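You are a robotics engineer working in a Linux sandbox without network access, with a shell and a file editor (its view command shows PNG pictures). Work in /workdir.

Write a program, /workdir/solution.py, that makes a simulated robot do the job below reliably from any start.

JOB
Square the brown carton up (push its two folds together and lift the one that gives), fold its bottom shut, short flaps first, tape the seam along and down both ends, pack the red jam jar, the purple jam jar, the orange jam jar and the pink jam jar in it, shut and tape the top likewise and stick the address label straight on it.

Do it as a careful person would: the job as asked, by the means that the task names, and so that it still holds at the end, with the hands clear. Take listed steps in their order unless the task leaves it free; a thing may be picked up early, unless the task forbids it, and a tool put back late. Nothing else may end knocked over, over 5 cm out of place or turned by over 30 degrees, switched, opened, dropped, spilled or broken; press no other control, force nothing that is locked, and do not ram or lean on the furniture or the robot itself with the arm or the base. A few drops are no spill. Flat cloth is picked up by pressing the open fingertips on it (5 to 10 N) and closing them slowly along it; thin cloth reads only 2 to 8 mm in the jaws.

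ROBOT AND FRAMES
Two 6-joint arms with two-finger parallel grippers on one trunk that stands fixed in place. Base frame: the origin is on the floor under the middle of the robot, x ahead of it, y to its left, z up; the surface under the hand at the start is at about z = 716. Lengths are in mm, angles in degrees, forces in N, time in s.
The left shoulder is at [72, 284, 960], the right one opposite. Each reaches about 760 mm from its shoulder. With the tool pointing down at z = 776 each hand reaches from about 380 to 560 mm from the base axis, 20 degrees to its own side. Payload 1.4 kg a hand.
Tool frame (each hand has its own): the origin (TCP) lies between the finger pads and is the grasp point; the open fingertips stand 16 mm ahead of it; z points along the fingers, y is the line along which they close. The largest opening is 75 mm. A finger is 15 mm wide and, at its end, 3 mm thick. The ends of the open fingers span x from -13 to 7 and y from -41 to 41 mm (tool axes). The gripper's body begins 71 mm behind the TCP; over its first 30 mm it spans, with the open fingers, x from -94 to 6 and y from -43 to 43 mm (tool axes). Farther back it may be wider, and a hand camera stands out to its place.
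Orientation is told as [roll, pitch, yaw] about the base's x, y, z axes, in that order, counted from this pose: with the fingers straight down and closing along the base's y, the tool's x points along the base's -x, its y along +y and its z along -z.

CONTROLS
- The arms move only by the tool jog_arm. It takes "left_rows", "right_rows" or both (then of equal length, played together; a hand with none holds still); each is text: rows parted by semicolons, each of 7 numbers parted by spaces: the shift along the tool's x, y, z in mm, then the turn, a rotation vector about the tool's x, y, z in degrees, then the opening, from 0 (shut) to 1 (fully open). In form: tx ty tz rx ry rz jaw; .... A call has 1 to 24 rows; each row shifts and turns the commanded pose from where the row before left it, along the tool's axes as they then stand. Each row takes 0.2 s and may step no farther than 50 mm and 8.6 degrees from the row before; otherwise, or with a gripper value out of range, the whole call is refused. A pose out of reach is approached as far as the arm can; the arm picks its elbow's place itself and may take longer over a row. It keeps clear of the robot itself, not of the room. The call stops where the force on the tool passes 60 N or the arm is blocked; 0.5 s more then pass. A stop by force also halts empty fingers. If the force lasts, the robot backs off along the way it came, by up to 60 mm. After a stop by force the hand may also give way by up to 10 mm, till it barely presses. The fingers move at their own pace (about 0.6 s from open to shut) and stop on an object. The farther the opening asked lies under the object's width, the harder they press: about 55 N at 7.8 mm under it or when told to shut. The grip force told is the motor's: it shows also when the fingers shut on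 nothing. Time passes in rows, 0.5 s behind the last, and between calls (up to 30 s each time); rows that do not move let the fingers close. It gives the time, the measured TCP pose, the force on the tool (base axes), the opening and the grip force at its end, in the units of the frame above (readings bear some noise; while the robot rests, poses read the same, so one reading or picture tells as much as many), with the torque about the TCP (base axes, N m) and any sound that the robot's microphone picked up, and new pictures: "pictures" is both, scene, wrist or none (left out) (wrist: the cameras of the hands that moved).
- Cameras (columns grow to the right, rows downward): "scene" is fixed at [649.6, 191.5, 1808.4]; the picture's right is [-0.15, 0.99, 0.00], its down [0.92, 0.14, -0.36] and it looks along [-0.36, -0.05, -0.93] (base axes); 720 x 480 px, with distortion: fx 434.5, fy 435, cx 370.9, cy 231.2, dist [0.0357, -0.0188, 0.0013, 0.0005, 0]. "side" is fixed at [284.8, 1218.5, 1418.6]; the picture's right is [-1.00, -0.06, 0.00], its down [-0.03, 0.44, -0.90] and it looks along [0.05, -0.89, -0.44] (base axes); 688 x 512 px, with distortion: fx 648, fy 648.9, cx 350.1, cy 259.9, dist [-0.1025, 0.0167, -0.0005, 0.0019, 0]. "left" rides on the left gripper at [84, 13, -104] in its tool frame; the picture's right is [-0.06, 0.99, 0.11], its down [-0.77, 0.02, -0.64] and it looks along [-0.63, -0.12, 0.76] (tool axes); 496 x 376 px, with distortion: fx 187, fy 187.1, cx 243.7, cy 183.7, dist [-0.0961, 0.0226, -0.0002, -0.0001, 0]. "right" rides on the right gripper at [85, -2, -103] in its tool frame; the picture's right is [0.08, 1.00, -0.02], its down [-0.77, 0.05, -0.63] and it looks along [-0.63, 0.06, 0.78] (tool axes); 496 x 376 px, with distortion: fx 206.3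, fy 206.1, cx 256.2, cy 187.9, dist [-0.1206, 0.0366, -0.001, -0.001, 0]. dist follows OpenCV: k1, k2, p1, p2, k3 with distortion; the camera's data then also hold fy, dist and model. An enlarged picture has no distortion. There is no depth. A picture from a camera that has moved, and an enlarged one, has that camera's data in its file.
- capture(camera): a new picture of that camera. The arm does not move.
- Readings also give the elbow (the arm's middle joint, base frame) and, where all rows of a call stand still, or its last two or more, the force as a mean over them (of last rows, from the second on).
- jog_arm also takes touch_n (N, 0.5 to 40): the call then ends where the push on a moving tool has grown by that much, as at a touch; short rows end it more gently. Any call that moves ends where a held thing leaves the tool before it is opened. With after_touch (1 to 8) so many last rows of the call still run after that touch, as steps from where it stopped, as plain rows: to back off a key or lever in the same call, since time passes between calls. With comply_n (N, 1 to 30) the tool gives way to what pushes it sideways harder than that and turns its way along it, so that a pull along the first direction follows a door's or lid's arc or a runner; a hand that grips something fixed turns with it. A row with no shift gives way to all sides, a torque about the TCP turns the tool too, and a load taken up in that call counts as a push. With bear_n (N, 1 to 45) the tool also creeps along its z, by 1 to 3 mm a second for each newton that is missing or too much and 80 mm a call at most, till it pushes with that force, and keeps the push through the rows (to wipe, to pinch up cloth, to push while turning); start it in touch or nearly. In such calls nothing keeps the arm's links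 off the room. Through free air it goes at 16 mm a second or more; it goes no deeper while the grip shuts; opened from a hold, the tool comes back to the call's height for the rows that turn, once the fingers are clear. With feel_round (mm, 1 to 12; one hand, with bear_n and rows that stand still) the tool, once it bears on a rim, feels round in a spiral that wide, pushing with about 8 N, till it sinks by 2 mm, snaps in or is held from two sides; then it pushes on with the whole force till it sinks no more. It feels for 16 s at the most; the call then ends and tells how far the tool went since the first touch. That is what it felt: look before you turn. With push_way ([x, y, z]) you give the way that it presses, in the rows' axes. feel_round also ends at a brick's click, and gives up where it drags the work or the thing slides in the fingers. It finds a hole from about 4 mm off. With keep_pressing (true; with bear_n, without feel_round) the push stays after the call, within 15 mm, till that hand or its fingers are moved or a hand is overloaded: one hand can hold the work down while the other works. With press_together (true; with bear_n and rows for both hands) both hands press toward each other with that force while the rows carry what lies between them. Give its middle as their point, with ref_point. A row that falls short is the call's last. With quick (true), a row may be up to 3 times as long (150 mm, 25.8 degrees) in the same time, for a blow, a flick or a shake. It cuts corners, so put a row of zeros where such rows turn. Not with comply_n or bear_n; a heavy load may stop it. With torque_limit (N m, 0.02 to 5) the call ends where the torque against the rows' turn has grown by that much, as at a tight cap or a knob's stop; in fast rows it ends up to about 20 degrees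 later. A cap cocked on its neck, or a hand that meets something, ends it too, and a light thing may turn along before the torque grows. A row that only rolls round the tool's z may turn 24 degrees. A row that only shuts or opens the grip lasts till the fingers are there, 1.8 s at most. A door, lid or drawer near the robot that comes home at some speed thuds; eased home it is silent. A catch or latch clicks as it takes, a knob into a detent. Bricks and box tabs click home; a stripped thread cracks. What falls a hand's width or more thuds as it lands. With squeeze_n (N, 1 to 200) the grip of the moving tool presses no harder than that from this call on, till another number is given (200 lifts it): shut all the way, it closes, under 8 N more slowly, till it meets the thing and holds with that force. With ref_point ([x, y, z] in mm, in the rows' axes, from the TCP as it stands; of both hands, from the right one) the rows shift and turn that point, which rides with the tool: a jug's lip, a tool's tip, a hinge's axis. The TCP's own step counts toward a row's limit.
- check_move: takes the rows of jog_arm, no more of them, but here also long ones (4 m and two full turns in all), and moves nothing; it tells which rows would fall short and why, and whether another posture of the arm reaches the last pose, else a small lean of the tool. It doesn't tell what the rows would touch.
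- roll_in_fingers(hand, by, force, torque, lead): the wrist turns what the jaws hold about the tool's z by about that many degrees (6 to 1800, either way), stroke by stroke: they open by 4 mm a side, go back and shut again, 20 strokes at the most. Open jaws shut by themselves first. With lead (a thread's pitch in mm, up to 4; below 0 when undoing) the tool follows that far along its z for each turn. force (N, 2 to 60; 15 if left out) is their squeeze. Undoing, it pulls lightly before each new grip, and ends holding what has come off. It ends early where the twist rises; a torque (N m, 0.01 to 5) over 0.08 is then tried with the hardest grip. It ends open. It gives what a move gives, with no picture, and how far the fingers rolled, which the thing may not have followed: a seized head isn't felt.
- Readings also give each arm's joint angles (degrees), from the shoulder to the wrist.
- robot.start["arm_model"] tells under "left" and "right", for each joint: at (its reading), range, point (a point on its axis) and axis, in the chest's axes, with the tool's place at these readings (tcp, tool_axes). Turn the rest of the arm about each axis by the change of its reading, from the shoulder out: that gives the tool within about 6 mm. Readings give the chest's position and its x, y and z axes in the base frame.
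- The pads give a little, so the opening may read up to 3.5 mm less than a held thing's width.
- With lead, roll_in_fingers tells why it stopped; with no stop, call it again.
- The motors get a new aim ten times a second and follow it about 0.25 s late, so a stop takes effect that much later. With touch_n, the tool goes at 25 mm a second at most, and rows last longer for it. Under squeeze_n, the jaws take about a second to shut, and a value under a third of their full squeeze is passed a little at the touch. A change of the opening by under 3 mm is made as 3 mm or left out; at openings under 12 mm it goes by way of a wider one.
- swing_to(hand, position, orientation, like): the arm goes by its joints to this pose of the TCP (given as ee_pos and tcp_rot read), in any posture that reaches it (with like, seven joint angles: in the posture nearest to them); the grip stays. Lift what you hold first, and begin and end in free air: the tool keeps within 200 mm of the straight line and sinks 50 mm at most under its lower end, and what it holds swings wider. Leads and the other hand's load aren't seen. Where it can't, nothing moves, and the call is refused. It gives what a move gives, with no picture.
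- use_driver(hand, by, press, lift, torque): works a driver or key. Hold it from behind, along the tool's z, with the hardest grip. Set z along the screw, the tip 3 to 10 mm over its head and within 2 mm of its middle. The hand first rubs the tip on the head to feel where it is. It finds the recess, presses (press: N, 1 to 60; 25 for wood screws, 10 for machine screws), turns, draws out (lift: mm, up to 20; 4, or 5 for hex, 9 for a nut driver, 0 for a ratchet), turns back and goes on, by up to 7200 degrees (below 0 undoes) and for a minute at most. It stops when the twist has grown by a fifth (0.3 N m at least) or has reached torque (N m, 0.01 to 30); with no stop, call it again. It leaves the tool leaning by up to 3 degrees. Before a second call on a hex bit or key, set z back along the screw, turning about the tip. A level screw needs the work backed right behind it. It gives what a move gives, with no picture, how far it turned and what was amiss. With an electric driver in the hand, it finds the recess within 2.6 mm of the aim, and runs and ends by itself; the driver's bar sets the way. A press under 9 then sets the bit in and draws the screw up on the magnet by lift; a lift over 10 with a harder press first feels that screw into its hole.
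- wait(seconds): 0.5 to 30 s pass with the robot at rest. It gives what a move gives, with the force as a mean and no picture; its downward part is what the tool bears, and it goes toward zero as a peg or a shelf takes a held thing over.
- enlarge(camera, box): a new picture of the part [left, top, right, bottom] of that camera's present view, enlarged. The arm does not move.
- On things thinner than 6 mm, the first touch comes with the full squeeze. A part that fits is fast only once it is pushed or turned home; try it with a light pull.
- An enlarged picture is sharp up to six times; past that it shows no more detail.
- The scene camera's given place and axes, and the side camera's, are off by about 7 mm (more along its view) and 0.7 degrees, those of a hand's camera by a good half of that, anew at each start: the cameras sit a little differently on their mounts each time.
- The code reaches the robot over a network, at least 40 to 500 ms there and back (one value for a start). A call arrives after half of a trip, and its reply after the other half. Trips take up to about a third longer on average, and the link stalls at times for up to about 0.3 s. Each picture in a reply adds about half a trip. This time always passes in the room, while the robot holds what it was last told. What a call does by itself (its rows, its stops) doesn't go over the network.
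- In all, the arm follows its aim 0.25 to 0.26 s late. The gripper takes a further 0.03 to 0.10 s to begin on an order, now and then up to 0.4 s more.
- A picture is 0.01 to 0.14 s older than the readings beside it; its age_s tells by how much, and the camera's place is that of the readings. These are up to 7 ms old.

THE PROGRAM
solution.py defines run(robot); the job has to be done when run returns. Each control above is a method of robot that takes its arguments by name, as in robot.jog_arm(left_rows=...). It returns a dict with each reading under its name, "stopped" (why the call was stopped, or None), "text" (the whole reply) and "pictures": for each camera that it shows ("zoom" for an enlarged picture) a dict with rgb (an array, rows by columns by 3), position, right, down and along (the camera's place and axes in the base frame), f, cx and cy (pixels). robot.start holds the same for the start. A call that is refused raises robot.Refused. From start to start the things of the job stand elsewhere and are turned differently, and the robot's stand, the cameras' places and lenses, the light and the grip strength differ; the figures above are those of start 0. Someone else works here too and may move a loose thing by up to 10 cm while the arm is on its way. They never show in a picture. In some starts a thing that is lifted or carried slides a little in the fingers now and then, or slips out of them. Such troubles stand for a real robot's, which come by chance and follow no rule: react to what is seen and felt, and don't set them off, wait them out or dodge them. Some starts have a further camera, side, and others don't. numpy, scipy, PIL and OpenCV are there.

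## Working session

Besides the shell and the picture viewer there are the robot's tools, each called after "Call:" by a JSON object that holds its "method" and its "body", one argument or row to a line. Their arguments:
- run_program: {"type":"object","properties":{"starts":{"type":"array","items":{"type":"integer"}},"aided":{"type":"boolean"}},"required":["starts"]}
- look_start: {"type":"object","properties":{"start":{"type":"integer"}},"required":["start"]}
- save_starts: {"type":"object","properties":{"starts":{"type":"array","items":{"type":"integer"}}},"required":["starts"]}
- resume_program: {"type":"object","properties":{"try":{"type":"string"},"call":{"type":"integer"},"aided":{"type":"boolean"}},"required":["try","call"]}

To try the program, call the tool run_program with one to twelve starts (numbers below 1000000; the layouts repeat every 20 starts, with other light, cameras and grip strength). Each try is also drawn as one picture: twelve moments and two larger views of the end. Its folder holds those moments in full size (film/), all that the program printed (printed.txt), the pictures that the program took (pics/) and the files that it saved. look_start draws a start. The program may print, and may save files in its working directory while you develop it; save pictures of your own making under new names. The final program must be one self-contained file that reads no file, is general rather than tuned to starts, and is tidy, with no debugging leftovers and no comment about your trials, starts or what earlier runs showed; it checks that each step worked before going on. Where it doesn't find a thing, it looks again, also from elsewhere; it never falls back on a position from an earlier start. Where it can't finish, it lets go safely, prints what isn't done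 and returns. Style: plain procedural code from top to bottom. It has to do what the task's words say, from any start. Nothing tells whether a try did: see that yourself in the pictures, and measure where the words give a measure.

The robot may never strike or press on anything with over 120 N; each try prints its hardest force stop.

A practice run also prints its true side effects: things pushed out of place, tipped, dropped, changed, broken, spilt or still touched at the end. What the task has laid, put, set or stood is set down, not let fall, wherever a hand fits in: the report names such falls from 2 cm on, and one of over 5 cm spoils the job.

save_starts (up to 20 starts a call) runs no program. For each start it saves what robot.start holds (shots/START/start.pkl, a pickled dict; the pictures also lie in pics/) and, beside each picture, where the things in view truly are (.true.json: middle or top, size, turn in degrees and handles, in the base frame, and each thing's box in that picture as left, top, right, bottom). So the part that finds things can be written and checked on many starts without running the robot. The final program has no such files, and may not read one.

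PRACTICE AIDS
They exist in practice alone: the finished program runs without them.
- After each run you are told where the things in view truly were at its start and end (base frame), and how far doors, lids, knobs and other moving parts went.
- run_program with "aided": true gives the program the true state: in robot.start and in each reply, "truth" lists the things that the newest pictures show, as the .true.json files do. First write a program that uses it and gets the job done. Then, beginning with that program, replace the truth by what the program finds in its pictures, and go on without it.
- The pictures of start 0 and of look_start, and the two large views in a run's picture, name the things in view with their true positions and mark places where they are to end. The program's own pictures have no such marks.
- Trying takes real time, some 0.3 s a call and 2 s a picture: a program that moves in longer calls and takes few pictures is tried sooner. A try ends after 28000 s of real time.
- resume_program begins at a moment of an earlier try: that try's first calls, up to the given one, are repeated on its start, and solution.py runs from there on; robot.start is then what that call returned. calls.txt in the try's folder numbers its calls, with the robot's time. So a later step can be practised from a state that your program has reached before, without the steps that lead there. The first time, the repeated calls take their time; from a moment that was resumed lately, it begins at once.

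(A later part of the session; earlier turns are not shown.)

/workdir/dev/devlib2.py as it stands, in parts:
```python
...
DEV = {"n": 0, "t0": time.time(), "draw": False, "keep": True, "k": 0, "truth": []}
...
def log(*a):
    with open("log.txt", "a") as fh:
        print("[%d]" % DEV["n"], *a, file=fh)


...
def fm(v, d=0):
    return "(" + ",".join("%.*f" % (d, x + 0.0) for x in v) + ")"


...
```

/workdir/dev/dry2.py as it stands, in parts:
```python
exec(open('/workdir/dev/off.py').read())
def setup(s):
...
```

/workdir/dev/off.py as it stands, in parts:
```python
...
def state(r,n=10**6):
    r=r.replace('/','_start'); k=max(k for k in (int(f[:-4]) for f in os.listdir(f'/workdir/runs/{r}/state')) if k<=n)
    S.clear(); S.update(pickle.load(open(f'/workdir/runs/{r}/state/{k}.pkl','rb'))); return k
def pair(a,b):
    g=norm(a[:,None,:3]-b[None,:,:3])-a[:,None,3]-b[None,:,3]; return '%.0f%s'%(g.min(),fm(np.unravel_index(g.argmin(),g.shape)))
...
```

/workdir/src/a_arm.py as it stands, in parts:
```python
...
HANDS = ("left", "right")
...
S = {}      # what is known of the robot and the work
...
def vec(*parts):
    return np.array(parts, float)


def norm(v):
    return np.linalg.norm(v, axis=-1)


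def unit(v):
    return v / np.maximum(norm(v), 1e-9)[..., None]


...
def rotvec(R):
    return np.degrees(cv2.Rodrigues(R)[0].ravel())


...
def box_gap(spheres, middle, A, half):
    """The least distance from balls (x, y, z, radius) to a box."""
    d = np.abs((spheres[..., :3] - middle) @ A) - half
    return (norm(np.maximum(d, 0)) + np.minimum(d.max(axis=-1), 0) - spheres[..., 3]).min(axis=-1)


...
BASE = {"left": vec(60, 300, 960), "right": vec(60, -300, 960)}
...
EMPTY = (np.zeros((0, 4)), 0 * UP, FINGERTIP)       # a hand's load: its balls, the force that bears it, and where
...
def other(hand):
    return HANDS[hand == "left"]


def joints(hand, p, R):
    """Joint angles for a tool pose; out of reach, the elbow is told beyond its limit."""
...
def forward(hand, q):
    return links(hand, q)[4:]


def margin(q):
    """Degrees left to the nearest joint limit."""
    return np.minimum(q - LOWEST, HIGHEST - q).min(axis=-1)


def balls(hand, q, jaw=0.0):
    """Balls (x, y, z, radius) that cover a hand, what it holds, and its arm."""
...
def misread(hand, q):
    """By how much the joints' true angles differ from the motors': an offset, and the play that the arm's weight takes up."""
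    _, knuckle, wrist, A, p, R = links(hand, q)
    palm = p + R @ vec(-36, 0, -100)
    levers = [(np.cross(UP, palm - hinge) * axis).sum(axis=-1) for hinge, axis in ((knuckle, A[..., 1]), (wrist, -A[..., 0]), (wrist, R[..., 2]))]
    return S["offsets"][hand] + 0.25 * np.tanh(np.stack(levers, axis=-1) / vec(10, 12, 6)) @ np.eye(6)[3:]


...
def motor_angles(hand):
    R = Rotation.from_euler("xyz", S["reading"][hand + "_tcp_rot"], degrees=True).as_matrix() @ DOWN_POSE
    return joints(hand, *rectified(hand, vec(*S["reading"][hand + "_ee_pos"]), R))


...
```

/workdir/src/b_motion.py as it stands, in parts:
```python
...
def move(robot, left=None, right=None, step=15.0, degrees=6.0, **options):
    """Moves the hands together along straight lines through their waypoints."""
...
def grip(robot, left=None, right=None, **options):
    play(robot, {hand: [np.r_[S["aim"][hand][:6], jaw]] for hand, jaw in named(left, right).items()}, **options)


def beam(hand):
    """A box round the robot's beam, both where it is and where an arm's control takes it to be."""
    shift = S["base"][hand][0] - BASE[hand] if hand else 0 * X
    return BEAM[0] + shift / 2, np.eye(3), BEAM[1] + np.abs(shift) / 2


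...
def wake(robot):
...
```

```bash
cd /workdir && cat dev/off.py; for s in 20 21 22 23 24 25 26 27 29 30 31 33; do echo "== $s"; grep -E "TROUBLE|spot|flat goal|park|pinch " runs/080_start$s/log.txt | cut -c1-330; done
```

```text
import glob,sys,os
for _f in sorted(glob.glob('/workdir/src/[a-y]_*.py'))+['/workdir/dev/devlib2.py']: exec(compile(open(_f).read(),_f,'exec'))
os.makedirs('/tmp/w',exist_ok=True); os.chdir('/tmp/w'); os.system('rm -rf /tmp/w/my /tmp/w/log.txt /tmp/w/moves.pkl')
def read_pose(h): return vec(*S['reading'][h+'_ee_pos']),Rotation.from_euler('xyz',S['reading'][h+'_tcp_rot'],degrees=True).as_matrix()@DOWN_POSE
def loads(f):
    with open(f,'rb') as fh:
        while True:
            try: yield pickle.load(fh)
            except EOFError: return
class Fake:
    Refused=Exception
    def __init__(s,n):
        s.start=pickle.load(open('/workdir/shots/%d/start.pkl'%n,'rb')); s.r=dict(s.start); S['reading']=s.r; s.p={h:read_pose(h) for h in HANDS}
    def capture(s,camera):
        pic=dict(s.start['pictures'][camera])
        if camera in HANDS:
            k=S['reading']; S['reading']=s.start; p0,R0=read_pose(camera); S['reading']=k; p,R=s.p[camera]; D=R@R0.T
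            pic['position']=p+D@(pic['position']-p0)
            for k in ('right','down','along'): pic[k]=D@pic[k]
        return dict(s.r,pictures={camera:pic})
    def enlarge(s,camera,box): return dict(s.r,pictures={'zoom':s.start['pictures'][camera]})
    def wait(s,seconds): s.r['clock']+=seconds; return dict(s.r)
    def jog_arm(s,**k):
        for h in HANDS:
            if h+'_rows' not in k: continue
            rows=np.array([r.split() for r in k[h+'_rows'].split(';')],float); assert len(rows)<=24 and norm(rows[:,:3]).max()<=50 and norm(rows[:,3:6]).max()<=8.6,rows
            p,R=s.p[h]
            for r in rows: p,R=p+R@r[:3],R@from_rotvec(r[3:6])
            s.p[h]=p,R; s.r[h+'_ee_pos']=list(p); s.r[h+'_tcp_rot']=list(Rotation.from_matrix(R@DOWN_POSE).as_euler('xyz',degrees=True)); s.r[h+'_finger_gap']=75*r[6]
        s.r['clock']+=len(rows)*.2+.8; s.r['text']='clock'
        return dict(s.r)
def state(r,n=10**6):
    r=r.replace('/','_start'); k=max(k for k in (int(f[:-4]) for f in os.listdir(f'/workdir/runs/{r}/state')) if k<=n)
    S.clear(); S.update(pickle.load(open(f'/workdir/runs/{r}/state/{k}.pkl','rb'))); return k
def pair(a,b):
    g=norm(a[:,None,:3]-b[None,:,:3])-a[:,None,3]-b[None,:,3]; return '%.0f%s'%(g.min(),fm(np.unravel_index(g.argmin(),g.shape)))
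def onto(a,slabs):
    g=np.array([box_gap(a[:,None],*s) for s in zip(*slabs)]); return ' '.join('s%d:%.0f(b%d)'%(k,x.min(),x.argmin()) for k,x in enumerate(g) if x.min()<15)
== 20
[61] flat goal (480,-30,-80) 28
[99] spot (400,0,36) 21
[99] pinch left 52 0 20
[129] park (488,340,80) 30
[173] TROUBLE row 4 (row 4: the arm would meet the other arm; short by 4.0 mm and 0.0 degrees) shut_and_tape:1981 fold_short_flaps:1522 work:1091 move:327 play:247
== 21
[62] flat goal (470,-30,-95) 11
[96] spot (410,-40,24) 28
[96] pinch right 52 20 20
[106] TROUBLE row 12 (row 12: the arm would meet the other arm; short by 8.0 mm and 6.0 degrees) stand_carton:1964 stand_up:1412 work:1091 move:327 play:247
== 22
[62] flat goal (490,100,-110) 18
[73] TROUBLE row 1 (row 1: the arm would meet the other arm; short by 9.0 mm and 2.0 degrees) square_up:1343 open_folds:1305 work:1091 move:327 play:247
== 23
[62] flat goal (450,-60,-70) 16
[98] spot (390,-30,32) 22
[98] pinch left 60 0 20
[128] park (536,260,80) 30
[208] TROUBLE the hand is held back shut_and_tape:1983 tape_seam:1686 tape_near_half:1650 home_in:1111
== 24
[61] flat goal (480,-20,-80) 29
[99] spot (400,20,28) 28
[99] pinch left 52 0 20
[129] park (312,292,-76) 30
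[167] TROUBLE row 10 (row 10: the arm would meet the other arm; short by 6.0 mm and 1.0 degrees) shut_and_tape:1981 fold_short_flaps:1534 work:1091 move:327 play:247
== 25
[62] flat goal (480,170,-95) 6
[97] spot (430,70,28) 25
[97] pinch right 52 10 20
[129] park (392,388,-52) 30
[209] TROUBLE no free way for the arm shut_and_tape:1983 tape_seam:1684 take_gun:1611 approach:1119 see_gun:1582 search:984 <lambda>:982 overview:962 swing:424
== 26
[62] flat goal (470,110,-85) 13
[97] spot (410,0,24) 29
[97] pinch right 52 15 20
[130] park (440,324,-60) 30
[170] TROUBLE no free way for the arm shut_and_tape:1981 fold_short_flaps:1530 see_standing:1367 see_carton:1219 swing:424
== 27
[61] flat goal (480,-30,-90) 13
[102] spot (420,-20,24) 30
[102] pinch left 52 20 20
[133] park (344,260,-76) 30
[237] TROUBLE the carton does not stand square shut_and_tape:1980 set_right:1449
== 29
[62] flat goal (480,80,-95) 8
[97] spot (420,20,28) 28
[97] pinch right 52 15 20
[129] park (376,324,-52) 30
[255] TROUBLE the hand is held back shut_and_tape:1983 tape_seam:1686 tape_near_half:1651 home_in:1111
== 30
[63] flat goal (520,190,-80) 2
[114] spot (400,140,32) 16
[114] pinch right 60 10 13
[146] park (312,436,-52) 30
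[509] TROUBLE row 1 (row 1: the arm can't take that pose from this posture; short by 0.0 mm and 3.0 degrees) return_gun:1992 lay_gun:1629 grip:331 play:247
== 31
[62] flat goal (460,-80,-75) 15
[98] spot (380,-50,36) 16
[98] pinch left 60 0 20
[128] park (264,196,-84) 30
[162] TROUBLE row 4 (row 4: the arm would meet the other arm; short by 4.0 mm and 0.0 degrees) shut_and_tape:1981 fold_short_flaps:1522 work:1091 move:327 play:247
== 33
[62] flat goal (440,130,-85) -8
[77] TROUBLE row 7 (row 7: the arm would meet the other arm; short by 22.0 mm and 5.0 degrees) square_up:1343 open_folds:1310 approach:1118 reach:1086 swing:422 follow:396 play:247
```

```bash
cd /workdir && dev/l 080 140 20 24 26 31; dev/l 080 95 21; dev/l 080 62 22 33
```

```text
== 20
[143] gun (418.6,259.2,-3.0) 0.79 0.90
[149] @ taken gun (421,257,773) y-4 t1 in hand (7,-1,-3) g22.0 []
[155] @ laid gun (491,345,745) y79 t0 g59.9 []
[155] ===== 4 shut and tape the bottom 601
[159] see 3 (355,64,842) y37 sk92 (0,0,0,0)(-28,0,-2,-1) (0.91) sd0.8 ERR (-1,3,2) y0 sk1 (1,_,_,1)(1,0,-2,-1)
[163] see 3 (356,62,842) y36 sk90 (0,0,0,0)(-28,-2,0,-1) (0.84) sd0.6 ERR (0,1,2) y0 sk0 (_,-1,_,1)(0,-3,0,-1)
[170] @ near (355,60,840) y36 sk90 (_,_,1,-1)(-29,0,0,96) L(474,72,221) F(0,1,-5) g3 R(372,-33,167) F(0,0,-4) g0
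[172] @ bent (352,57,840) y36 sk90 (_,_,1,-1)(-29,41,0,100) L(441,47,208) F(0,0,-4) g3 R(370,-36,163) F(1,0,-4) g0
[172]    !! ARMS 5 / 16 -6
[173]    >> left hand out of reach, approached as far as the arm can: row 4 (row 4: the arm would meet the other arm; short by 4.0 mm and 0.0 degrees)
[173] TROUBLE row 4 (row 4: the arm would meet the other arm; short by 4.0 mm and 0.0 degrees) shut_and_tape:1981 fold_short_flaps:1522 work:1091 move:327 play:247
[173]    !! ARMS 0 / 3 2
== 24
[145] @ laid gun (312,283,757) y-76 t0 g59.8 []
[145] ===== 4 shut and tape the bottom 574
[149] see 3 (362,88,854) y27 sk90 (0,0,0,0)(-29,-2,-1,3) (0.71,0.71) sd0.7 ERR (-1,1,2) y0 sk1 (1,_,_,1)(3,-2,-1,3)
[153] see 3 (362,88,854) y27 sk89 (0,0,0,0)(-31,-3,0,2) (0.78,0.78) sd0.6 ERR (-1,1,2) y0 sk0 (_,-1,_,1)(1,-3,0,2)
[159] @ near (362,85,852) y28 sk91 (_,_,1,-1)(-32,-1,0,106) L(481,79,221) F(0,0,-6) g3 R(353,-16,160) F(-1,-1,-4) g0
[161] @ bent (361,84,852) y28 sk91 (_,_,1,-1)(-32,41,0,108) L(447,61,208) F(0,0,-4) g3 R(352,-18,157) F(-1,-1,-3) g0
[163] @ opened (322,66,852) y32 sk91 (_,_,1,-1)(-32,18,1,98) L(398,44,207) F(-1,0,0) g75 R(352,-19,155) F(1,0,-2) g0
[165] @ far (312,58,852) y32 sk88 (_,_,1,-1)(-32,20,2,96) L(401,39,173) F(-2,-1,-2) g75 R(351,-21,154) F(0,0,-3) g0
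[166] see 1 (314,60,854) y32 sk88 (0,0,0,0)(-31,94,2,94) (0.28,0.88) sd1.5 ERR (1,1,2) y0 sk1 (_,_,-1,1)(1,74,0,-2)
[166] off (61,13,48)
[167]    >> left hand out of reach, approached as far as the arm can: row 10 (row 10: the arm would meet the other arm; short by 6.0 mm and 1.0 degrees)
[167] TROUBLE row 10 (row 10: the arm would meet the other arm; short by 6.0 mm and 1.0 degrees) shut_and_tape:1981 fold_short_flaps:1534 work:1091 move:327 play:247
== 26
[143] @ laid gun (447,317,753) y-60 t0 g59.7 []
[143] ===== 4 shut and tape the bottom 463
[147] see 3 (377,70,849) y23 sk87 (0,0,0,0)(0,0,-38,0) (0.77,0.77) sd0.8 ERR (-1,0,1) y0 sk-1 (-1,_,_,-1)(0,0,-2,0)
[151] see 3 (378,70,849) y23 sk88 (0,0,0,0)(-1,1,-34,-1) (0.79,0.79) sd0.7 ERR (0,1,1) y0 sk-1 (_,1,_,-1)(-1,1,1,-1)
[157] @ near (379,70,848) y23 sk90 (_,_,1,1)(0,0,-36,98) L(498,54,224) F(0,0,-7) g2 R(367,-25,165) F(-1,0,-4) g0
[159] @ bent (377,69,848) y23 sk90 (_,_,1,1)(0,41,-36,100) L(462,37,211) F(1,0,-5) g2 R(366,-26,164) F(0,0,-4) g0
[161] @ opened (361,65,848) y26 sk88 (_,_,1,1)(0,31,-36,100) L(425,27,217) F(-2,-2,-3) g75 R(367,-25,162) F(0,0,-2) g0
[164] @ far (340,52,848) y28 sk88 (_,-1,_,1)(0,20,-36,94) L(428,29,172) F(-1,-1,-7) g75 R(367,-26,161) F(-1,0,-1) g0
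[165] see 1 (342,54,849) y29 sk89 (0,0,0,0)(0,94,-36,95) (0.74,0.84) sd1.6 ERR (2,3,1) y0 sk1 (_,1,_,-1)(0,74,0,0)
[165] off (61,13,48)
[166]    !! ARMS 11 / 15 -13
[167]    !! ARMS 0 / 3 -10
[169] @ far (302,37,848) y35 sk91 (_,-1,1,_)(0,25,-37,83) L(394,15,171) F(-1,-1,-7) g75 R(365,-27,157) F(-1,0,-1) g0
[170] see 1 (318,48,849) y35 sk98 (0,0,0,0)(0,94,-36,95) (0.79,0.78) sd4.3 ERR (15,11,1) y0 sk7 (_,1,-1,_)(0,69,0,12)
[170] TROUBLE no free way for the arm shut_and_tape:1981 fold_short_flaps:1530 see_standing:1367 see_carton:1219 swing:424
[170]    !! ARMS 0 / 4 0
== 31
[145] @ laid gun (261,187,757) y-84 t0 g59.9 []
[145] ===== 4 shut and tape the bottom 499
[149] see 3 (332,11,853) y36 sk91 (0,0,0,0)(-37,-1,0,0) (0.93) sd0.5 ERR (-1,0,1) y0 sk1 (_,_,_,0)(1,-2,0,0)
[153] see 3 (333,12,853) y36 sk91 (0,0,0,0)(-37,0,0,0) (0.77,0.77) sd0.6 ERR (0,1,1) y0 sk0 (_,0,_,0)(1,-1,0,0)
[159] @ near (329,9,852) y36 sk90 (_,_,1,0)(-38,0,0,92) L(449,21,222) F(0,0,-6) g3 R(346,-86,172) F(1,0,-4) g0
[161] @ bent (328,9,852) y36 sk91 (_,_,2,0)(-38,41,0,93) L(417,-2,210) F(1,0,-5) g3 R(345,-88,170) F(1,1,-4) g0
[161]    !! ARMS 5 / 16 -9
[162]    >> left hand out of reach, approached as far as the arm can: row 4 (row 4: the arm would meet the other arm; short by 4.0 mm and 0.0 degrees)
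[162] TROUBLE row 4 (row 4: the arm would meet the other arm; short by 4.0 mm and 0.0 degrees) shut_and_tape:1981 fold_short_flaps:1522 work:1091 move:327 play:247
[162]    !! ARMS 0 / 3 -2
== 21
[96] see 1 (488,-13,727) y-91 sk91 (0,1,-29,0)(0,1,2,1) (0.95) sd3.6 ERR (-2,2,2) y0 sk-1 (0,0,2,0)(_,0,3,_)
[96] ===== 2 stand the carton up 355
[96] spot (410,-40,24) 28
[96] pinch right 52 20 20
[101] see 1 (488,-14,727) y-91 sk92 (0,1,-30,0)(0,1,2,2) (0.98) sd14.4 ERR (-2,1,2) y0 sk0 (0,1,1,0)(_,0,3,_)
[105] see 3 (489,-14,727) y-90 sk92 (0,1,-32,0)(0,1,2,1) (0.87) sd0.8 ERR (-2,0,2) y0 sk0 (0,0,-2,0)(_,_,3,_)
[106]    >> right hand out of reach, approached as far as the arm can: row 12 (row 12: the arm would meet the other arm; short by 8.0 mm and 6.0 degrees)
[106] TROUBLE row 12 (row 12: the arm would meet the other arm; short by 8.0 mm and 6.0 degrees) stand_carton:1964 stand_up:1412 work:1091 move:327 play:247
[107]    ~lean l 30
[109]    ~lean r 16
== 22
[62] see 1 (499,112,720) y-115 sk2 (0,0,-3,0)(0,0,0,0) (0.94) sd0.7 
[62] flat goal (490,100,-110) 18
[64] see 1 (500,111,720) y-116 sk2 (0,0,-3,0)(0,0,1,0) (0.99) sd0.8 ERR (1,-1,-1) y0 sk0 (_,0,-3,0)(0,0,1,0)
[67] see 1 (485,107,720) y-107 sk2 (0,0,-3,1)(0,0,1,0) (1.00) sd0.8 ERR (1,-1,-1) y0 sk0 (_,0,-3,1)(0,0,1,0)
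[69] see 1 (485,107,720) y-107 sk2 (0,0,-3,1)(0,0,2,0) (0.96) sd1.2 ERR (1,-1,0) y0 sk0 (0,0,-3,_)(0,0,2,0)
[71]    >> right hand out of reach, approached as far as the arm can: row 12 (row 12: the arm would meet the other arm; short by 5.0 mm and 1.0 degrees)
[72] @ lifted (484,108,720) y-107 sk2 (0,0,-7,_)(0,0,0,0) L(488,31,14) F(0,-1,-21) g0 R(360,-21,25) F(4,-1,4) g75
[73]    >> right hand out of reach, approached as far as the arm can: row 1 (row 1: the arm would meet the other arm; short by 9.0 mm and 2.0 degrees)
[73] TROUBLE row 1 (row 1: the arm would meet the other arm; short by 9.0 mm and 2.0 degrees) square_up:1343 open_folds:1305 work:1091 move:327 play:247
== 33
[62] see 1 (336,92,715) y-99 sk2 (0,0,-3,0)(0,0,0,0) (0.90) sd0.8 
[62] flat goal (440,130,-85) -8
[64] see 1 (337,91,715) y-100 sk2 (0,0,-3,0)(0,0,1,0) (0.92) sd0.8 ERR (0,1,1) y-1 sk0 (0,_,-3,0)(0,_,1,0)
[67] see 1 (449,133,715) y-85 sk2 (0,0,-1,0)(0,0,1,1) (0.95) sd0.8 ERR (0,1,1) y0 sk0 (0,_,-1,0)(0,_,1,1)
[69] see 1 (450,133,715) y-85 sk2 (0,0,-1,0)(0,0,1,1) (0.91) sd0.8 ERR (0,1,1) y0 sk0 (0,_,-1,0)(0,_,1,1)
[73] @ lifted (452,131,714) y-84 sk2 (0,0,-72,0)(0,_,0,0) L(483,63,15) F(0,-2,-22) g0 R(430,-30,101) F(5,1,2) g75
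[75] see 1 (452,132,715) y-84 sk2 (0,0,-34,1)(0,0,1,1) (0.91) sd0.7 ERR (0,1,1) y0 sk0 (0,0,1,1)(0,_,1,1)
[75]    !! BEAM left 23 / 26 1
[77]    >> left hand out of reach, approached as far as the arm can: row 7 (row 7: the arm would meet the other arm; short by 22.0 mm and 5.0 degrees)
[77] TROUBLE row 7 (row 7: the arm would meet the other arm; short by 22.0 mm and 5.0 degrees) square_up:1343 open_folds:1310 approach:1118 reach:1086 swing:422 follow:396 play:247
[81]    >> right hand out of reach, approached as far as the arm can: row 11 (row 11: the arm would meet the other arm; short by 10.0 mm and 0.0 degrees)
```

```bash
cd /workdir && cat dev/c1.py dev/coll.py | head -60; grep -l "check_move" -r runs/*/calls.txt | head; ls runs/080_start24 runs/080_start24/film; tail -5 runs/080_start24/calls.txt | cut -c1-200
```

```text
from maps import *
np.set_printoptions(precision=2,suppress=True,linewidth=200,floatmode='fixed')
for s in range(20):
    cam=pickle.load(open(f'/workdir/shots/{s}/start.pkl','rb'))['pictures']['scene']
    l=np.log(cv2.GaussianBlur(cam['rgb'].astype(np.float32),(0,0),.7)+4); C=np.dstack([l[...,0]-l[...,1],l[...,1]-l[...,2],l.mean(2)])
    T=things(s); z=table(s)
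    def med(P,q=50):
        uv=project(cam,P).round().astype(int); ok=(uv>=0).all(1)&(uv<(720,480)).all(1); return C[uv[ok,1],uv[ok,0]]
    def pts(t,x0,x1,y0,y1,dz):
        g=np.mgrid[x0:x1:20j,y0:y1:20j].reshape(2,-1).T
        return vec(*t['centre'][:2],z)+np.c_[g,np.full(len(g),dz)]@turn(UP,t['yaw']).T
    N={t['name']:t for t in T}
    a=med(np.c_[np.mgrid[300:600:8,-400:500:8].reshape(2,-1).T,np.full(38*113,z)]); a=a[a[:,0]<np.percentile(a[:,0],20)+.06]; tb=np.median(a,0)
    fc,fy=flat_truth(T); c=med(pts(dict(centre=fc,yaw=fy),-165,165,-110,110,7)); cm=np.median(c,0)
    lb=med(pts(N['address label'],-35,35,-50,50,76)); lb=np.median(lb[lb[:,2]>=np.median(lb[:,2])],0)
    j=np.median(np.vstack([med(pts(t,-15,15,-15,15,t['foot_top_z'][1]-z)) for t in T if t['name']=='jam jar']),0)
    g=N.get('red tape gun')
    print('%2d'%s,'tb',tb,'sd',a.std(0)[:2],'c',cm-tb,'sd',1.5*np.median(abs(c-cm),0)[:2],'lab',lb-tb,'lid',j-tb,*(['h',np.median(med(pts(g,-140,-40,-25,-10,40)),0)-tb,'r',np.median(med(pts(g,25,45,47,55,55)),0)-tb] if g else []))
import sys,itertools; sys.path.insert(0,'/workdir/dev')
from lib import *
def hand_pts(jaw):
    P=[]
    for s in (1,-1):
        for z in np.linspace(14,-68,8):
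            lo=np.interp(z,[-71,16],[-78,-8]); th=np.interp(z,[-71,16],[9,2])
            for x in np.linspace(lo+th,7-th,1+int((7-lo)/12)): P.append((x,s*(jaw*37.5+th),z,th))
    return np.vstack([P,HAND_BALLS[5:]])
def fine(h,p,R,jaw):
    H=hand_pts(jaw); B=balls(h,p,R)
    return np.vstack([np.column_stack([p+H[:,:3]@R.T,H[:,3]]),B[len(HAND_BALLS):]])
def apart(a,b): return (np.linalg.norm(a[:,None,:3]-b[None,:,:3],axis=2)-a[:,None,3]-b[None,:,3]).min()
def flap_gap(P,c,out,ang,long=True):
    al=UP*cos(ang)-out*sin(ang); t=np.cross(UP,out)
    return box_gap(P,c+out*(76.75 if long else 101.75)+UP*(48.2 if long else 44.4)+al*38,np.column_stack([t,al,np.cross(t,al)]),vec(100 if long else 75,38,2))
def tip(p,R,jaw=0,at=(0,0,16)): return p-R@vec(*at),R,jaw
def lean(way,a,x): return axes(unit(way)*sin(a)-UP*cos(a),x=x)
def marks(seq):
    m=[99,99,99,99]
    for lr in seq:
        B=[]
        for i,(h,x) in enumerate(zip(HANDS,lr)):
            if x is None: continue
            m[i]=min(m[i],joints(h,*x[:2])[1]); B.append(fine(h,*x)); m[2]=min(m[2],beam_gap(B[-1]))
        if len(B)==2: m[3]=min(m[3],apart(*B))
    return np.array(m)
def best(f,*grids,n=1):
    r=[]
    for g in itertools.product(*grids):
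        m=marks(f(*g)); r.append((min(m*[2,2,1,1]),g,m.round().astype(int).tolist()))
    return ' '.join('%s%s'%x[1:] for x in sorted(r)[::-1][:n]).replace(', ',',')
runs/003_start2/calls.txt
runs/033_start8/calls.txt
runs/080_start24:
calls.txt
film
film.png
fits.pkl
log.txt
moves.pkl
pics
printed.txt
solution.py
state
views

runs/080_start24/film:
00_0s.png
01_18s.png
02_41s.png
03_60s.png
04_84s.png
05_106s.png
06_141s.png
07_172s.png
08_228s.png
09_272s.png
10_314s.png
11_361s.png
167 351.4 s jog_arm
168 352.3 s jog_arm
169 356.0 s jog_arm
170 357.2 s jog_arm
171 361.0 s jog_arm
```

```bash
cd /workdir && dev/l 080 150 23 25 | cut -c1-200
```

```text
== 23
[150] see 3 (343,34,852) y31 sk89 (0,0,0,0)(-35,-2,0,3) (0.89) sd0.7 ERR (-3,0,2) y0 sk0 (0,_,_,0)(1,-2,0,3)
[154] see 3 (345,34,852) y31 sk89 (0,0,0,0)(-35,-2,0,0) (0.77,0.77) sd0.6 ERR (-1,0,2) y-1 sk-1 (_,0,_,0)(1,-2,0,0)
[161] @ near (345,35,850) y31 sk90 (_,_,2,0)(-37,0,0,106) L(465,35,222) F(0,1,-6) g3 R(345,-66,158) F(0,0,-5) g0
[163] @ bent (344,33,850) y31 sk90 (_,_,2,0)(-37,41,0,110) L(431,14,209) F(0,0,-4) g3 R(342,-69,154) F(1,1,-6) g0
[165] @ opened (341,33,852) y31 sk91 (_,_,2,0)(-37,35,0,118) L(401,-4,216) F(-3,-1,-2) g75 R(337,-74,147) F(2,2,-6) g0
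[168] @ far (346,29,850) y28 sk91 (_,_,2,0)(-37,98,0,125) L(387,-19,166) F(-1,1,-4) g75 R(333,-78,141) F(1,0,-6) g0
[169] see 1 (343,29,852) y28 sk91 (0,0,0,0)(-35,94,0,94) (0.84) sd1.6 ERR (-3,0,2) y0 sk0 (_,_,-2,0)(1,-4,0,-31)
[169] off (18,14,42)
[172] @ far (344,31,851) y30 sk93 (_,_,2,0)(-37,94,0,125) L(367,-25,171) F(0,0,-3) g75 R(331,-79,141) F(0,0,-7) g0
[173] see 1 (342,31,852) y30 sk93 (0,0,0,0)(-35,95,0,94) (0.97) sd1.3 ERR (-2,0,1) y0 sk0 (_,_,-2,0)(1,1,0,-31)
[173] off (-2,16,47)
[178] @ short (343,29,850) y29 sk93 (1,_,_,0)(-37,99,0,99) L(368,-25,165) F(0,0,-4) g75 R(288,-103,286) F(1,0,0) g0
[180] see 2 (341,30,852) y29 sk93 (0,0,0,0)(-36,95,0,96) (0.85) sd0.7 ERR (-2,1,2) y0 sk0 (-1,_,_,0)(1,-4,0,-3)
[182]    !! ARMS 13 / 19 -9
[184] @ right (337,40,849) y29 sk92 (10,_,0,_)(-37,101,23,101) L(368,-25,163) F(1,-3,-3) g75 R(400,-83,215) F(-3,6,-5) g0
[184]    !! ARMS 0 / 32 -2
[187] @ out (330,53,846) y29 t89 r0 sk91 (_,_,0,0)(-37,61,6,75) L(322,58,240) F(0,0,-1) g0 R(397,-86,174) F(-1,6,-8) g0
[191] see 1 (328,56,852) y30 sk94 (0,0,0,0)(90,90,90,90) (0.67,0.67) sd1.7 ERR (7,-10,6) y0 t1 r0 sk2 (-19,_,_,0)(128,-3,84,15)
[198] @ held (316,80,843) y32 t78 r0 sk87 (_,3,-1,_)(-38,98,32,80) L(321,60,245) F(-1,2,1) g0 R(388,10,234) F(1,12,-26) g0
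[202] gun (537.6,268.6,78.5) 0.53 0.92
[206] @ taken gun (536,272,789) y79 t0 in hand (3,2,2) g22.0 []
[208]    lag (-53,-58,40)
[208] TROUBLE the hand is held back shut_and_tape:1983 tape_seam:1686 tape_near_half:1650 home_in:1111
== 25
[150] @ laid gun (397,380,753) y-53 t0 g59.8 []
[150] ===== 4 shut and tape the bottom 510
[154] see 3 (391,138,848) y26 sk88 (0,0,0,0)(0,0,-34,1) (0.90) sd0.9 ERR (-1,0,1) y1 sk0 (-1,_,_,0)(0,-1,1,0)
[158] see 3 (393,138,848) y26 sk86 (0,0,0,0)(-1,0,-33,-2) (0.70,0.70) sd0.7 ERR (1,0,1) y0 sk-2 (_,-1,_,0)(-1,-1,2,-2)
[164] @ near (393,139,848) y25 sk89 (_,_,0,0)(0,0,-35,100) L(517,130,219) F(-1,1,-5) g3 R(387,41,164) F(0,0,-5) g0
[166] @ bent (391,137,848) y26 sk90 (_,_,1,0)(0,42,-35,104) L(480,111,206) F(-1,1,-3) g3 R(385,38,161) F(1,1,-5) g0
[168] @ opened (375,129,848) y28 sk87 (_,_,2,0)(0,28,-35,111) L(445,95,213) F(-3,-1,-1) g75 R(379,34,152) F(1,1,-4) g0
[172] @ far (374,126,848) y27 sk89 (_,_,2,0)(0,23,-35,119) L(462,96,170) F(0,-1,-6) g75 R(374,27,143) F(0,0,-4) g0
[173] see 1 (375,126,848) y27 sk89 (0,0,0,0)(0,94,-33,94) (0.72,0.71) sd1.1 ERR (1,0,1) y0 sk0 (_,_,-2,0)(0,71,2,-25)
[173] off (63,11,45)
[177] @ far (350,116,848) y33 sk88 (_,_,2,0)(0,98,-32,121) L(407,70,167) F(-1,0,-3) g75 R(371,21,136) F(-1,-1,-2) g0
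[178] see 1 (350,115,848) y34 sk88 (0,0,0,0)(0,94,-31,94) (0.82) sd1.3 ERR (0,-1,0) y1 sk1 (_,_,-2,0)(-1,-4,1,-27)
[178] off (19,8,43)
[179]    !! ARMS 13 / 15 4
[181] @ far (345,113,848) y34 sk90 (_,_,1,0)(0,94,-32,125) L(382,65,171) F(1,0,-3) g75 R(366,15,130) F(0,0,-3) g0
[182] see 1 (345,112,848) y35 sk90 (0,0,0,0)(0,94,-31,94) (0.84) sd1.2 ERR (0,-1,0) y1 sk1 (_,_,-1,0)(-1,0,1,-31)
[182] off (4,17,46)
[182]    !! ARMS 0 / 14 4
[187] @ short (345,113,848) y33 sk90 (0,1,_,_)(0,100,-32,99) L(383,65,164) F(0,0,-3) g75 R(304,-22,283) F(-1,0,0) g0
[189] see 2 (346,113,848) y33 sk90 (0,0,0,0)(-1,94,-31,94) (0.83) sd0.9 ERR (1,0,1) y0 sk0 (0,-1,_,_)(-1,-7,1,-5)
[191]    !! ARMS 18 / 25 -8
[193] @ right (353,123,848) y25 sk88 (1,_,0,_)(0,96,37,96) L(395,52,169) F(0,0,-1) g75 R(402,17,226) F(-1,4,-6) g0
[193]    !! ARMS 0 / 31 -3
[196] @ out (355,118,848) y25 sk88 (_,_,4,0)(0,90,83,89) L(329,143,238) F(0,0,0) g0 R(401,24,183) F(0,-1,-7) g0
[200] see 1 (356,120,848) y25 sk88 (0,0,0,0)(90,90,90,90) (0.80) sd1.2 ERR (1,2,0) y0 sk1 (-2,_,-4,_)(0,0,0,0)
[207] @ held (354,120,848) y25 sk88 (_,1,2,_)(89,90,88,90) L(356,125,243) F(-1,3,4) g0 R(413,71,178) F(0,4,-14) g0
[209] TROUBLE no free way for the arm shut_and_tape:1983 tape_seam:1684 take_gun:1611 approach:1119 see_gun:1582 search:984 <lambda>:982 overview:962 swing:424
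```

```bash
cd /workdir && grep -n -B12 -A12 "check_move" runs/033_start8/solution.py | tail -45; head -c 900 runs/033_start8/printed.txt; cat dev/beam.py; grep -h "would meet" runs/*/log.txt | sed 's/.*would meet/would meet/; s/;.*//' | sort | uniq -c
```

```text
356-    rng=np.random.default_rng(0); out=[]
357-    def rows(h,ws):
358-        p,R,j=S['aim'][h]; t=[]
359-        for g,G in ws:
360-            t.append(' '.join('%.3f'%v for v in (*(R.T@(g-p)),*rotvec(R.T@G),j))); p,R=g,G
361-        return ';'.join(t)
362-    pl,Rl,_=S['aim']['left']; pr,Rr,_=S['aim']['right']
363-    for i in range(70):
364-        a=vec(rng.uniform(200,480),0,rng.uniform(950,1250)); a[1]=-300+(a[0]-60)*.4+190
365-        R=turn(UP,rng.uniform(-30,30))@turn(Rl[:,1],rng.uniform(-10,45))@Rl
366-        ws=[(pl+vec(-20,90,0),Rl),(a,R)]+[(a+vec(3,-8,0)*k,R) for k in range(1,23)]
367-        if min(joints('left',*w)[1] for w in ws)<2: continue
368:        r=robot.check_move(left_rows=rows('left',ws))
369-        out.append((ws,r['text']))
370-    pickle.dump((out,S['aim'],S['reading']),open('probe.pkl','wb'))
371-    print(len(out),out[0][1][:600])
44 left hand would fall short: row 16, 17, 18, 19, 20, 21, 22, 23, 24 (row 16: the arm would meet the other arm; short by 10.0 mm and 0.0 degrees; no clear posture reaches the last pose from here)
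from maps import *
outs=[]
for s in (5,17):
    cam=pickle.load(open(f'shots/{s}/start.pkl','rb'))['pictures']['scene']
    y,x=np.meshgrid(np.arange(500,-500,-1),np.arange(240,-20,-1))
    uv=project(cam,np.stack([x,y,0*x+893],-1).reshape(-1,3)).reshape(*x.shape,2).astype(np.float32)
    o=cv2.remap(cam['rgb'],uv[...,0],uv[...,1],cv2.INTER_LINEAR)
    for k in range(0,240,50): o[(240-k),::3]=(255,255,0); cv2.putText(o,str(k),(0,240-k),0,.4,(255,255,255))
    for k in range(-400,500,100): o[::3,(500-k)]=(255,255,0)
    outs.append(o)
Image.fromarray(np.vstack(outs)).save('out/a.png')
     18 would meet the other arm
      2 would meet the robot's body
```

```bash
cd /workdir && cat > /tmp/a.py <<'E'
exec(open('/workdir/dev/off.py').read())
import re
for f in sorted(glob.glob('/workdir/runs/0[5-9]*/log.txt')):
    r=f.split('/')[-2]
    for l in open(f):
        if 'meet the other arm' in l and '>>' in l:
            n=int(l[1:l.index(']')]); h=l.split('>> ')[1].split()[0]
            try: k=state(r,n)
            except Exception: continue
            if k!=n or 'base' not in S: continue
            o=other(h); J={x:S['aim'][x][6] for x in HANDS}; S['load']={x:EMPTY for x in HANDS}
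            def B(x,kind):
                keep=dict(S['base'])
                q=S['sent'][x] if kind[0]=='s' else motor_angles(x)
                if kind[1]=='t': q=q+misread(x,q)
                if kind[2]=='n': S['base'][x]=(BASE[x],np.eye(3))
                b=balls(x,q,J[x]); S['base']=keep; return b
            print(r,n,h[0],*[a+'/'+b+' '+pair(B(h,a),B(o,b)) for a,b in (('stb','stb'),('smn','smn'),('smb','smb'),('smb','mtb'),('smn','mtb'))],fm(S['base'][h][0]-BASE[h]),fm(S['base'][o][0]-BASE[o]))
E
python3 /tmp/a.py
```

```text
062_start13 72 r stb/stb 28(19,24) smn/smn 26(19,24) smb/smb 30(19,24) smb/mtb 28(19,23) smn/mtb 28(19,23) (1,-2,4) (-14,4,3)
062_start19 72 r stb/stb 1(19,24) smn/smn -10(19,24) smb/smb -3(19,24) smb/mtb 13(19,24) smn/mtb 17(19,24) (2,0,2) (27,-1,-5)
080_start20 173 l stb/stb 2(19,19) smn/smn -1(19,19) smb/smb 4(19,19) smb/mtb 2(19,19) smn/mtb -8(19,19) (16,3,0) (8,-1,3)
080_start21 106 r stb/stb 17(19,12) smn/smn 11(19,12) smb/smb 16(19,12) smb/mtb 15(19,12) smn/mtb 18(19,12) (2,1,3) (12,5,2)
080_start22 71 r stb/stb 19(19,24) smn/smn 17(19,24) smb/smb 22(19,24) smb/mtb 38(19,24) smn/mtb 37(19,24) (-11,-2,6) (-3,0,3)
080_start22 73 r stb/stb 19(19,24) smn/smn 17(19,24) smb/smb 22(19,24) smb/mtb 38(19,24) smn/mtb 37(19,24) (-11,-2,6) (-3,0,3)
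080_start24 167 l stb/stb 26(5,12) smn/smn 15(7,19) smb/smb 35(7,19) smb/mtb 28(5,12) smn/mtb 19(5,12) (10,8,-1) (-7,1,3)
080_start31 162 l stb/stb -2(19,19) smn/smn -2(19,19) smb/smb -2(19,19) smb/mtb -5(19,19) smn/mtb -2(19,19) (-5,-1,-0) (-3,-4,3)
080_start33 77 l stb/stb 25(19,11) smn/smn 19(19,11) smb/smb 32(19,11) smb/mtb 29(19,11) smn/mtb 17(19,11) (-15,4,1) (-1,0,3)
080_start33 81 r stb/stb 19(11,19) smn/smn 10(11,19) smb/smb 23(11,19) smb/mtb 20(11,19) smn/mtb 23(11,19) (-1,0,3) (-15,4,1)
```

```bash
cd /workdir && cat > dev/p1.py <<'E'


def run(robot):
    wake(robot); DEV["hand"] = "left"
    rng = np.random.default_rng(int(abs(robot.start["left_ee_pos"][0]) * 100)); out = []
    def rows(h, ws, j):
        p, R = forward(h, S["sent"][h]); t = []
        for g, G in ws:
            t.append(' '.join('%.4f' % v for v in (*(R.T @ (g - p)), *rotvec(R.T @ G), j))); p, R = g, G
        return ';'.join(t)
    for h in HANDS: 
        move(robot, **{h: (*forward(h, vec(10 if h == "left" else -10, 15, 85, 55, 90, 0)), 0.0)})
    Q = {}
    for h in HANDS:
        q = rng.uniform((-75, -15, 35, -70, 20, -110), (75, 85, 160, 80, 160, 110), (60000, 6)); p, R = forward(h, q)
        q = q[(p[:, 0] > 250) & (p[:, 0] < 560) & (abs(p[:, 1]) < 220) & (p[:, 2] > 730) & (p[:, 2] < 1050) & (R[:, 2, 2] < -0.2)]
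        Q[h] = q[box_gap(balls(h, q, 1.0), *beam(h)) > 40]
    seen = {}
    group = [0] * 8 + [1] * 5 + [2] * 3 + [3] * 3 + [4] * 2 + [5] * 6 + [6] * 4
    for jaws in ((0, 0), (1, 1)):
        grip(robot, *map(float, jaws)); J = dict(zip(HANDS, jaws)); n0 = len(out); seen = {}
        for it in range(200000):
            if len(out) - n0 >= 170: break
            q = {h: Q[h][rng.integers(len(Q[h]))] for h in HANDS}
            h = HANDS[rng.integers(2)]; o = other(h)
            a, b = balls(h, q[h], J[h]), balls(o, q[o], J[o])
            g = norm(a[:, None, :3] - b[None, :, :3]) - a[:, None, 3] - b[None, :, 3]
            if not 50 < g.min() < 60: continue
            i, j = np.unravel_index(g.argmin(), g.shape); key = tuple(sorted((group[i], group[j])))
            if seen.get(key, 0) >= 9 + it // 20000: continue
            d = unit(b[j, :3] - a[i, :3]); p, R = forward(h, q[h])
            ws = [(p + d * 4.5 * k, R) for k in range(20)]
            if min(margin(joints(h, *w)) for w in ws) < 4: continue
            lead = {x: [forward(x, S["sent"][x] + (q[x] - S["sent"][x]) * t) for t in (.2, .4, .6, .8)] for x in HANDS}
            try:
                r = robot.check_move(**{h + "_rows": rows(h, lead[h] + ws, J[h]), o + "_rows": rows(o, lead[o] + [forward(o, q[o])] * 20, J[o])})
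            except robot.Refused as e:
                print(e); continue
            seen[key] = seen.get(key, 0) + 1
            out.append((h, q, d, J, r["text"]))
    pickle.dump(out, open("probe.pkl", "wb"))
    print(len(out), out[0][4][:400], out[1][4][:400])
E
cat > /tmp/x.py <<'E'

save_state = lambda: None
E
./mk /tmp/x.py dev/p1.py
```

```text
(no output)
```

Call:
{"method": "run_program", "body": {
  "starts": [20,33],
  "aided": true
}}

```text
start 20: the program ran to its end; ended at 39 s after 344 calls; force stops 0; side effects: none; picture: runs/081_start20/film.png
truly, at the start (base frame, mm): brown carton middle [369.0, 43.0, 718.0], turned -121.0 degrees; jam jar middle [200.0, -473.0, 756.0], turned 165.0 degrees; brown carton inside top [333.0, 65.0, 794.0], turned -121.0 degrees; jam jar middle [276.0, -470.0, 756.0], turned 31.0 degrees; jam jar middle [204.0, -359.0, 756.0], turned -46.0 degrees; jam jar middle [298.0, -369.0, 756.0], turned 140.0 degrees; address label middle [305.0, 418.0, 791.0], turned -88.0 degrees; label feeder middle [331.0, 419.0, 753.0], turned -88.0 degrees; red tape gun middle [330.0, 262.0, 745.0], turned -4.0 degrees; jar tray middle [259.0, -417.0, 721.0], turned 173.0 degrees; brown carton left bottom flap middle [311.0, 107.0, 724.0], turned to 0.0 degrees (shut 90.0, open 0.0); brown carton back top flap middle [366.0, -129.0, 727.0], turned to 0.0 degrees (shut 90.0, open 0.0); brown carton right wall middle [279.0, -107.0, 720.0], turned to 2.0 degrees (shut 90.0, open 0.0); brown carton back wall middle [292.0, -85.0, 727.0], turned to 178.0 degrees (shut 90.0, open 0.0); brown carton front bottom flap middle [295.0, 88.0, 718.0], turned to 0.0 degrees (shut 90.0, open 0.0); brown carton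 right bottom flap middle [208.0, -64.0, 720.0], turned to -0.0 degrees (shut 90.0, open 0.0)
truly, at the end (base frame, mm): brown carton middle [369.0, 43.0, 718.0], turned -121.0 degrees; jam jar middle [200.0, -473.0, 756.0], turned 165.0 degrees; brown carton inside top [333.0, 65.0, 794.0], turned -121.0 degrees; jam jar middle [276.0, -470.0, 756.0], turned 31.0 degrees; jam jar middle [204.0, -359.0, 756.0], turned -46.0 degrees; jam jar middle [298.0, -369.0, 756.0], turned 140.0 degrees; address label middle [305.0, 418.0, 791.0], turned -88.0 degrees; label feeder middle [331.0, 419.0, 753.0], turned -88.0 degrees; red tape gun middle [330.0, 262.0, 745.0], turned -4.0 degrees; jar tray middle [259.0, -417.0, 721.0], turned 173.0 degrees; brown carton back top flap middle [366.0, -129.0, 727.0], turned to 0.0 degrees (shut 90.0, open 0.0); carton leaflet middle [742.0, 180.0, 848.0], turned -99.0 degrees; brown carton left bottom flap middle [311.0, 107.0, 724.0], turned to 0.0 degrees (shut 90.0, open 0.0); brown carton left wall middle [382.0, 65.0, 724.0], turned to 2.0 degrees (shut 90.0, open 0.0); brown carton back wall middle [292.0, -85.0, 727.0], turned to 178.0 degrees (shut 90.0, open 0.0); brown carton front bottom flap middle [295.0, 88.0, 718.0], turned to 0.0 degrees (shut 90.0, open 0.0)
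truly, parts that move: brown carton left bottom flap turns from 90 (shut) to 0 (open) degrees: 0 at the start, 0 to 0 on the way, 0 at the end; brown carton back top flap turns from 90 (shut) to 0 (open) degrees: 0 at the start, 0 to 0 on the way, 0 at the end; brown carton right wall turns from 90 (shut) to 0 (open) degrees: 2 at the start, 2 to 2 on the way, 2 at the end; brown carton back wall turns from 90 (shut) to 0 (open) degrees: 178 at the start, 178 to 178 on the way, 178 at the end; brown carton front bottom flap turns from 90 (shut) to 0 (open) degrees: 0 at the start, 0 to 0 on the way, 0 at the end; brown carton right bottom flap turns from 90 (shut) to 0 (open) degrees: -0 at the start, -0 to -0 on the way, -0 at the end; brown carton back bottom flap turns from 90 (shut) to 0 (open) degrees: 0 at the start, 0 to 0 on the way, 0 at the end; brown carton left wall turns from 90 (shut) to 0 (open) degrees: 2 at the start, 2 to 2 on the way, 2 at the end
340 every row is in reach right hand would fall short: row 16, 17, 18, 19, 20, 21, 22, 23, 24 (row 16: the arm would meet the other arm; short by 7.0 mm and 0.0 degrees; another posture of the arm reaches the last pose)

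start 33: the program ran to its end; ended at 85 s after 344 calls; force stops 0; side effects: none; picture: runs/081_start33/film.png
truly, at the start (base frame, mm): jam jar middle [455.0, -335.0, 751.0], turned 73.0 degrees; brown carton inside top [295.0, 97.0, 790.0], turned -99.0 degrees; jam jar middle [413.0, -236.0, 751.0], turned 63.0 degrees; jam jar middle [391.0, -371.0, 751.0], turned 72.0 degrees; jam jar middle [347.0, -274.0, 751.0], turned -46.0 degrees; address label middle [362.0, 433.0, 787.0], turned -83.0 degrees; brown carton left wall middle [341.0, 115.0, 720.0], turned to 2.0 degrees (shut 90.0, open 0.0); brown carton left bottom flap middle [259.0, 129.0, 720.0], turned to 0.0 degrees (shut 90.0, open 0.0); brown carton front bottom flap middle [252.0, 104.0, 714.0], turned to 0.0 degrees (shut 90.0, open 0.0); brown carton left top flap middle [422.0, 102.0, 720.0], turned to 0.0 degrees (shut 90.0, open 0.0); brown carton back top flap middle [398.0, -71.0, 723.0], turned to 0.0 degrees (shut 90.0, open 0.0); brown carton front top flap middle [422.0, 77.0, 714.0], turned to 0.0 degrees (shut 90.0, open 0.0); brown carton back wall middle [313.0, -57.0, 723.0], turned to 178.0 degrees (shut 90.0, open 0.0); jar tray middle [402.0, -309.0, 718.0], turned 113.0 degrees; brown carton back bottom flap middle [228.0, -44.0, 723.0], turned to 0.0 degrees (shut 90.0, open 0.0); brown carton right bottom flap middle [227.0, -69.0, 716.0], turned to -0.0 degrees (shut 90.0, open 0.0)
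truly, at the end (base frame, mm): jam jar middle [455.0, -335.0, 751.0], turned 73.0 degrees; brown carton inside top [295.0, 97.0, 790.0], turned -99.0 degrees; jam jar middle [413.0, -236.0, 751.0], turned 63.0 degrees; jam jar middle [391.0, -371.0, 751.0], turned 72.0 degrees; jam jar middle [347.0, -274.0, 751.0], turned -46.0 degrees; address label middle [362.0, 433.0, 787.0], turned -83.0 degrees; label feeder middle [388.0, 436.0, 749.0], turned -83.0 degrees; red tape gun middle [349.0, 285.0, 741.0], turned 0.0 degrees; jar tray middle [402.0, -309.0, 718.0], turned 113.0 degrees; carton leaflet middle [719.0, 228.0, 845.0], turned -106.0 degrees; brown carton left top flap middle [422.0, 102.0, 720.0], turned to 0.0 degrees (shut 90.0, open 0.0); brown carton left wall middle [341.0, 115.0, 720.0], turned to 2.0 degrees (shut 90.0, open 0.0); brown carton back top flap middle [398.0, -71.0, 723.0], turned to 0.0 degrees (shut 90.0, open 0.0); brown carton front top flap middle [422.0, 77.0, 714.0], turned to 0.0 degrees (shut 90.0, open 0.0); brown carton left bottom flap middle [259.0, 129.0, 720.0], turned to 0.0 degrees (shut 90.0, open 0.0); moth block drawer middle [533.0, -731.0, 767.0], slid to 0.0 (shut 0.0, open 270.0)
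truly, parts that move: brown carton left wall turns from 90 (shut) to 0 (open) degrees: 2 at the start, 2 to 2 on the way, 2 at the end; brown carton left bottom flap turns from 90 (shut) to 0 (open) degrees: 0 at the start, 0 to 0 on the way, 0 at the end; brown carton front bottom flap turns from 90 (shut) to 0 (open) degrees: 0 at the start, 0 to 0 on the way, 0 at the end; brown carton left top flap turns from 90 (shut) to 0 (open) degrees: 0 at the start, 0 to 0 on the way, 0 at the end; brown carton back top flap turns from 90 (shut) to 0 (open) degrees: 0 at the start, 0 to 0 on the way, 0 at the end; brown carton front top flap turns from 90 (shut) to 0 (open) degrees: 0 at the start, 0 to 0 on the way, 0 at the end; brown carton back wall turns from 90 (shut) to 0 (open) degrees: 178 at the start, 178 to 178 on the way, 178 at the end; brown carton back bottom flap turns from 90 (shut) to 0 (open) degrees: 0 at the start, 0 to 0 on the way, 0 at the end
340 left hand would fall short: row 4 (row 4: the arm would meet the other arm; short by 97.0 mm and 11.0 degrees; another posture of the arm reaches the last pose)
right hand would fall short: row 4, 15, 16, 17, 18, 19, 20, 21, 22, 23, 24 (row 4: the arm would meet the other arm; short by 90.0 mm and 19.0 degrees; another posture of the arm reaches the last pose) left hand would fall short: row 18, 19, 20, 21, 22, 23, 24 (row 18: the arm would meet the other arm; short by 6.0 mm and 0.0 degrees; another posture of the arm reaches the last pose)
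```

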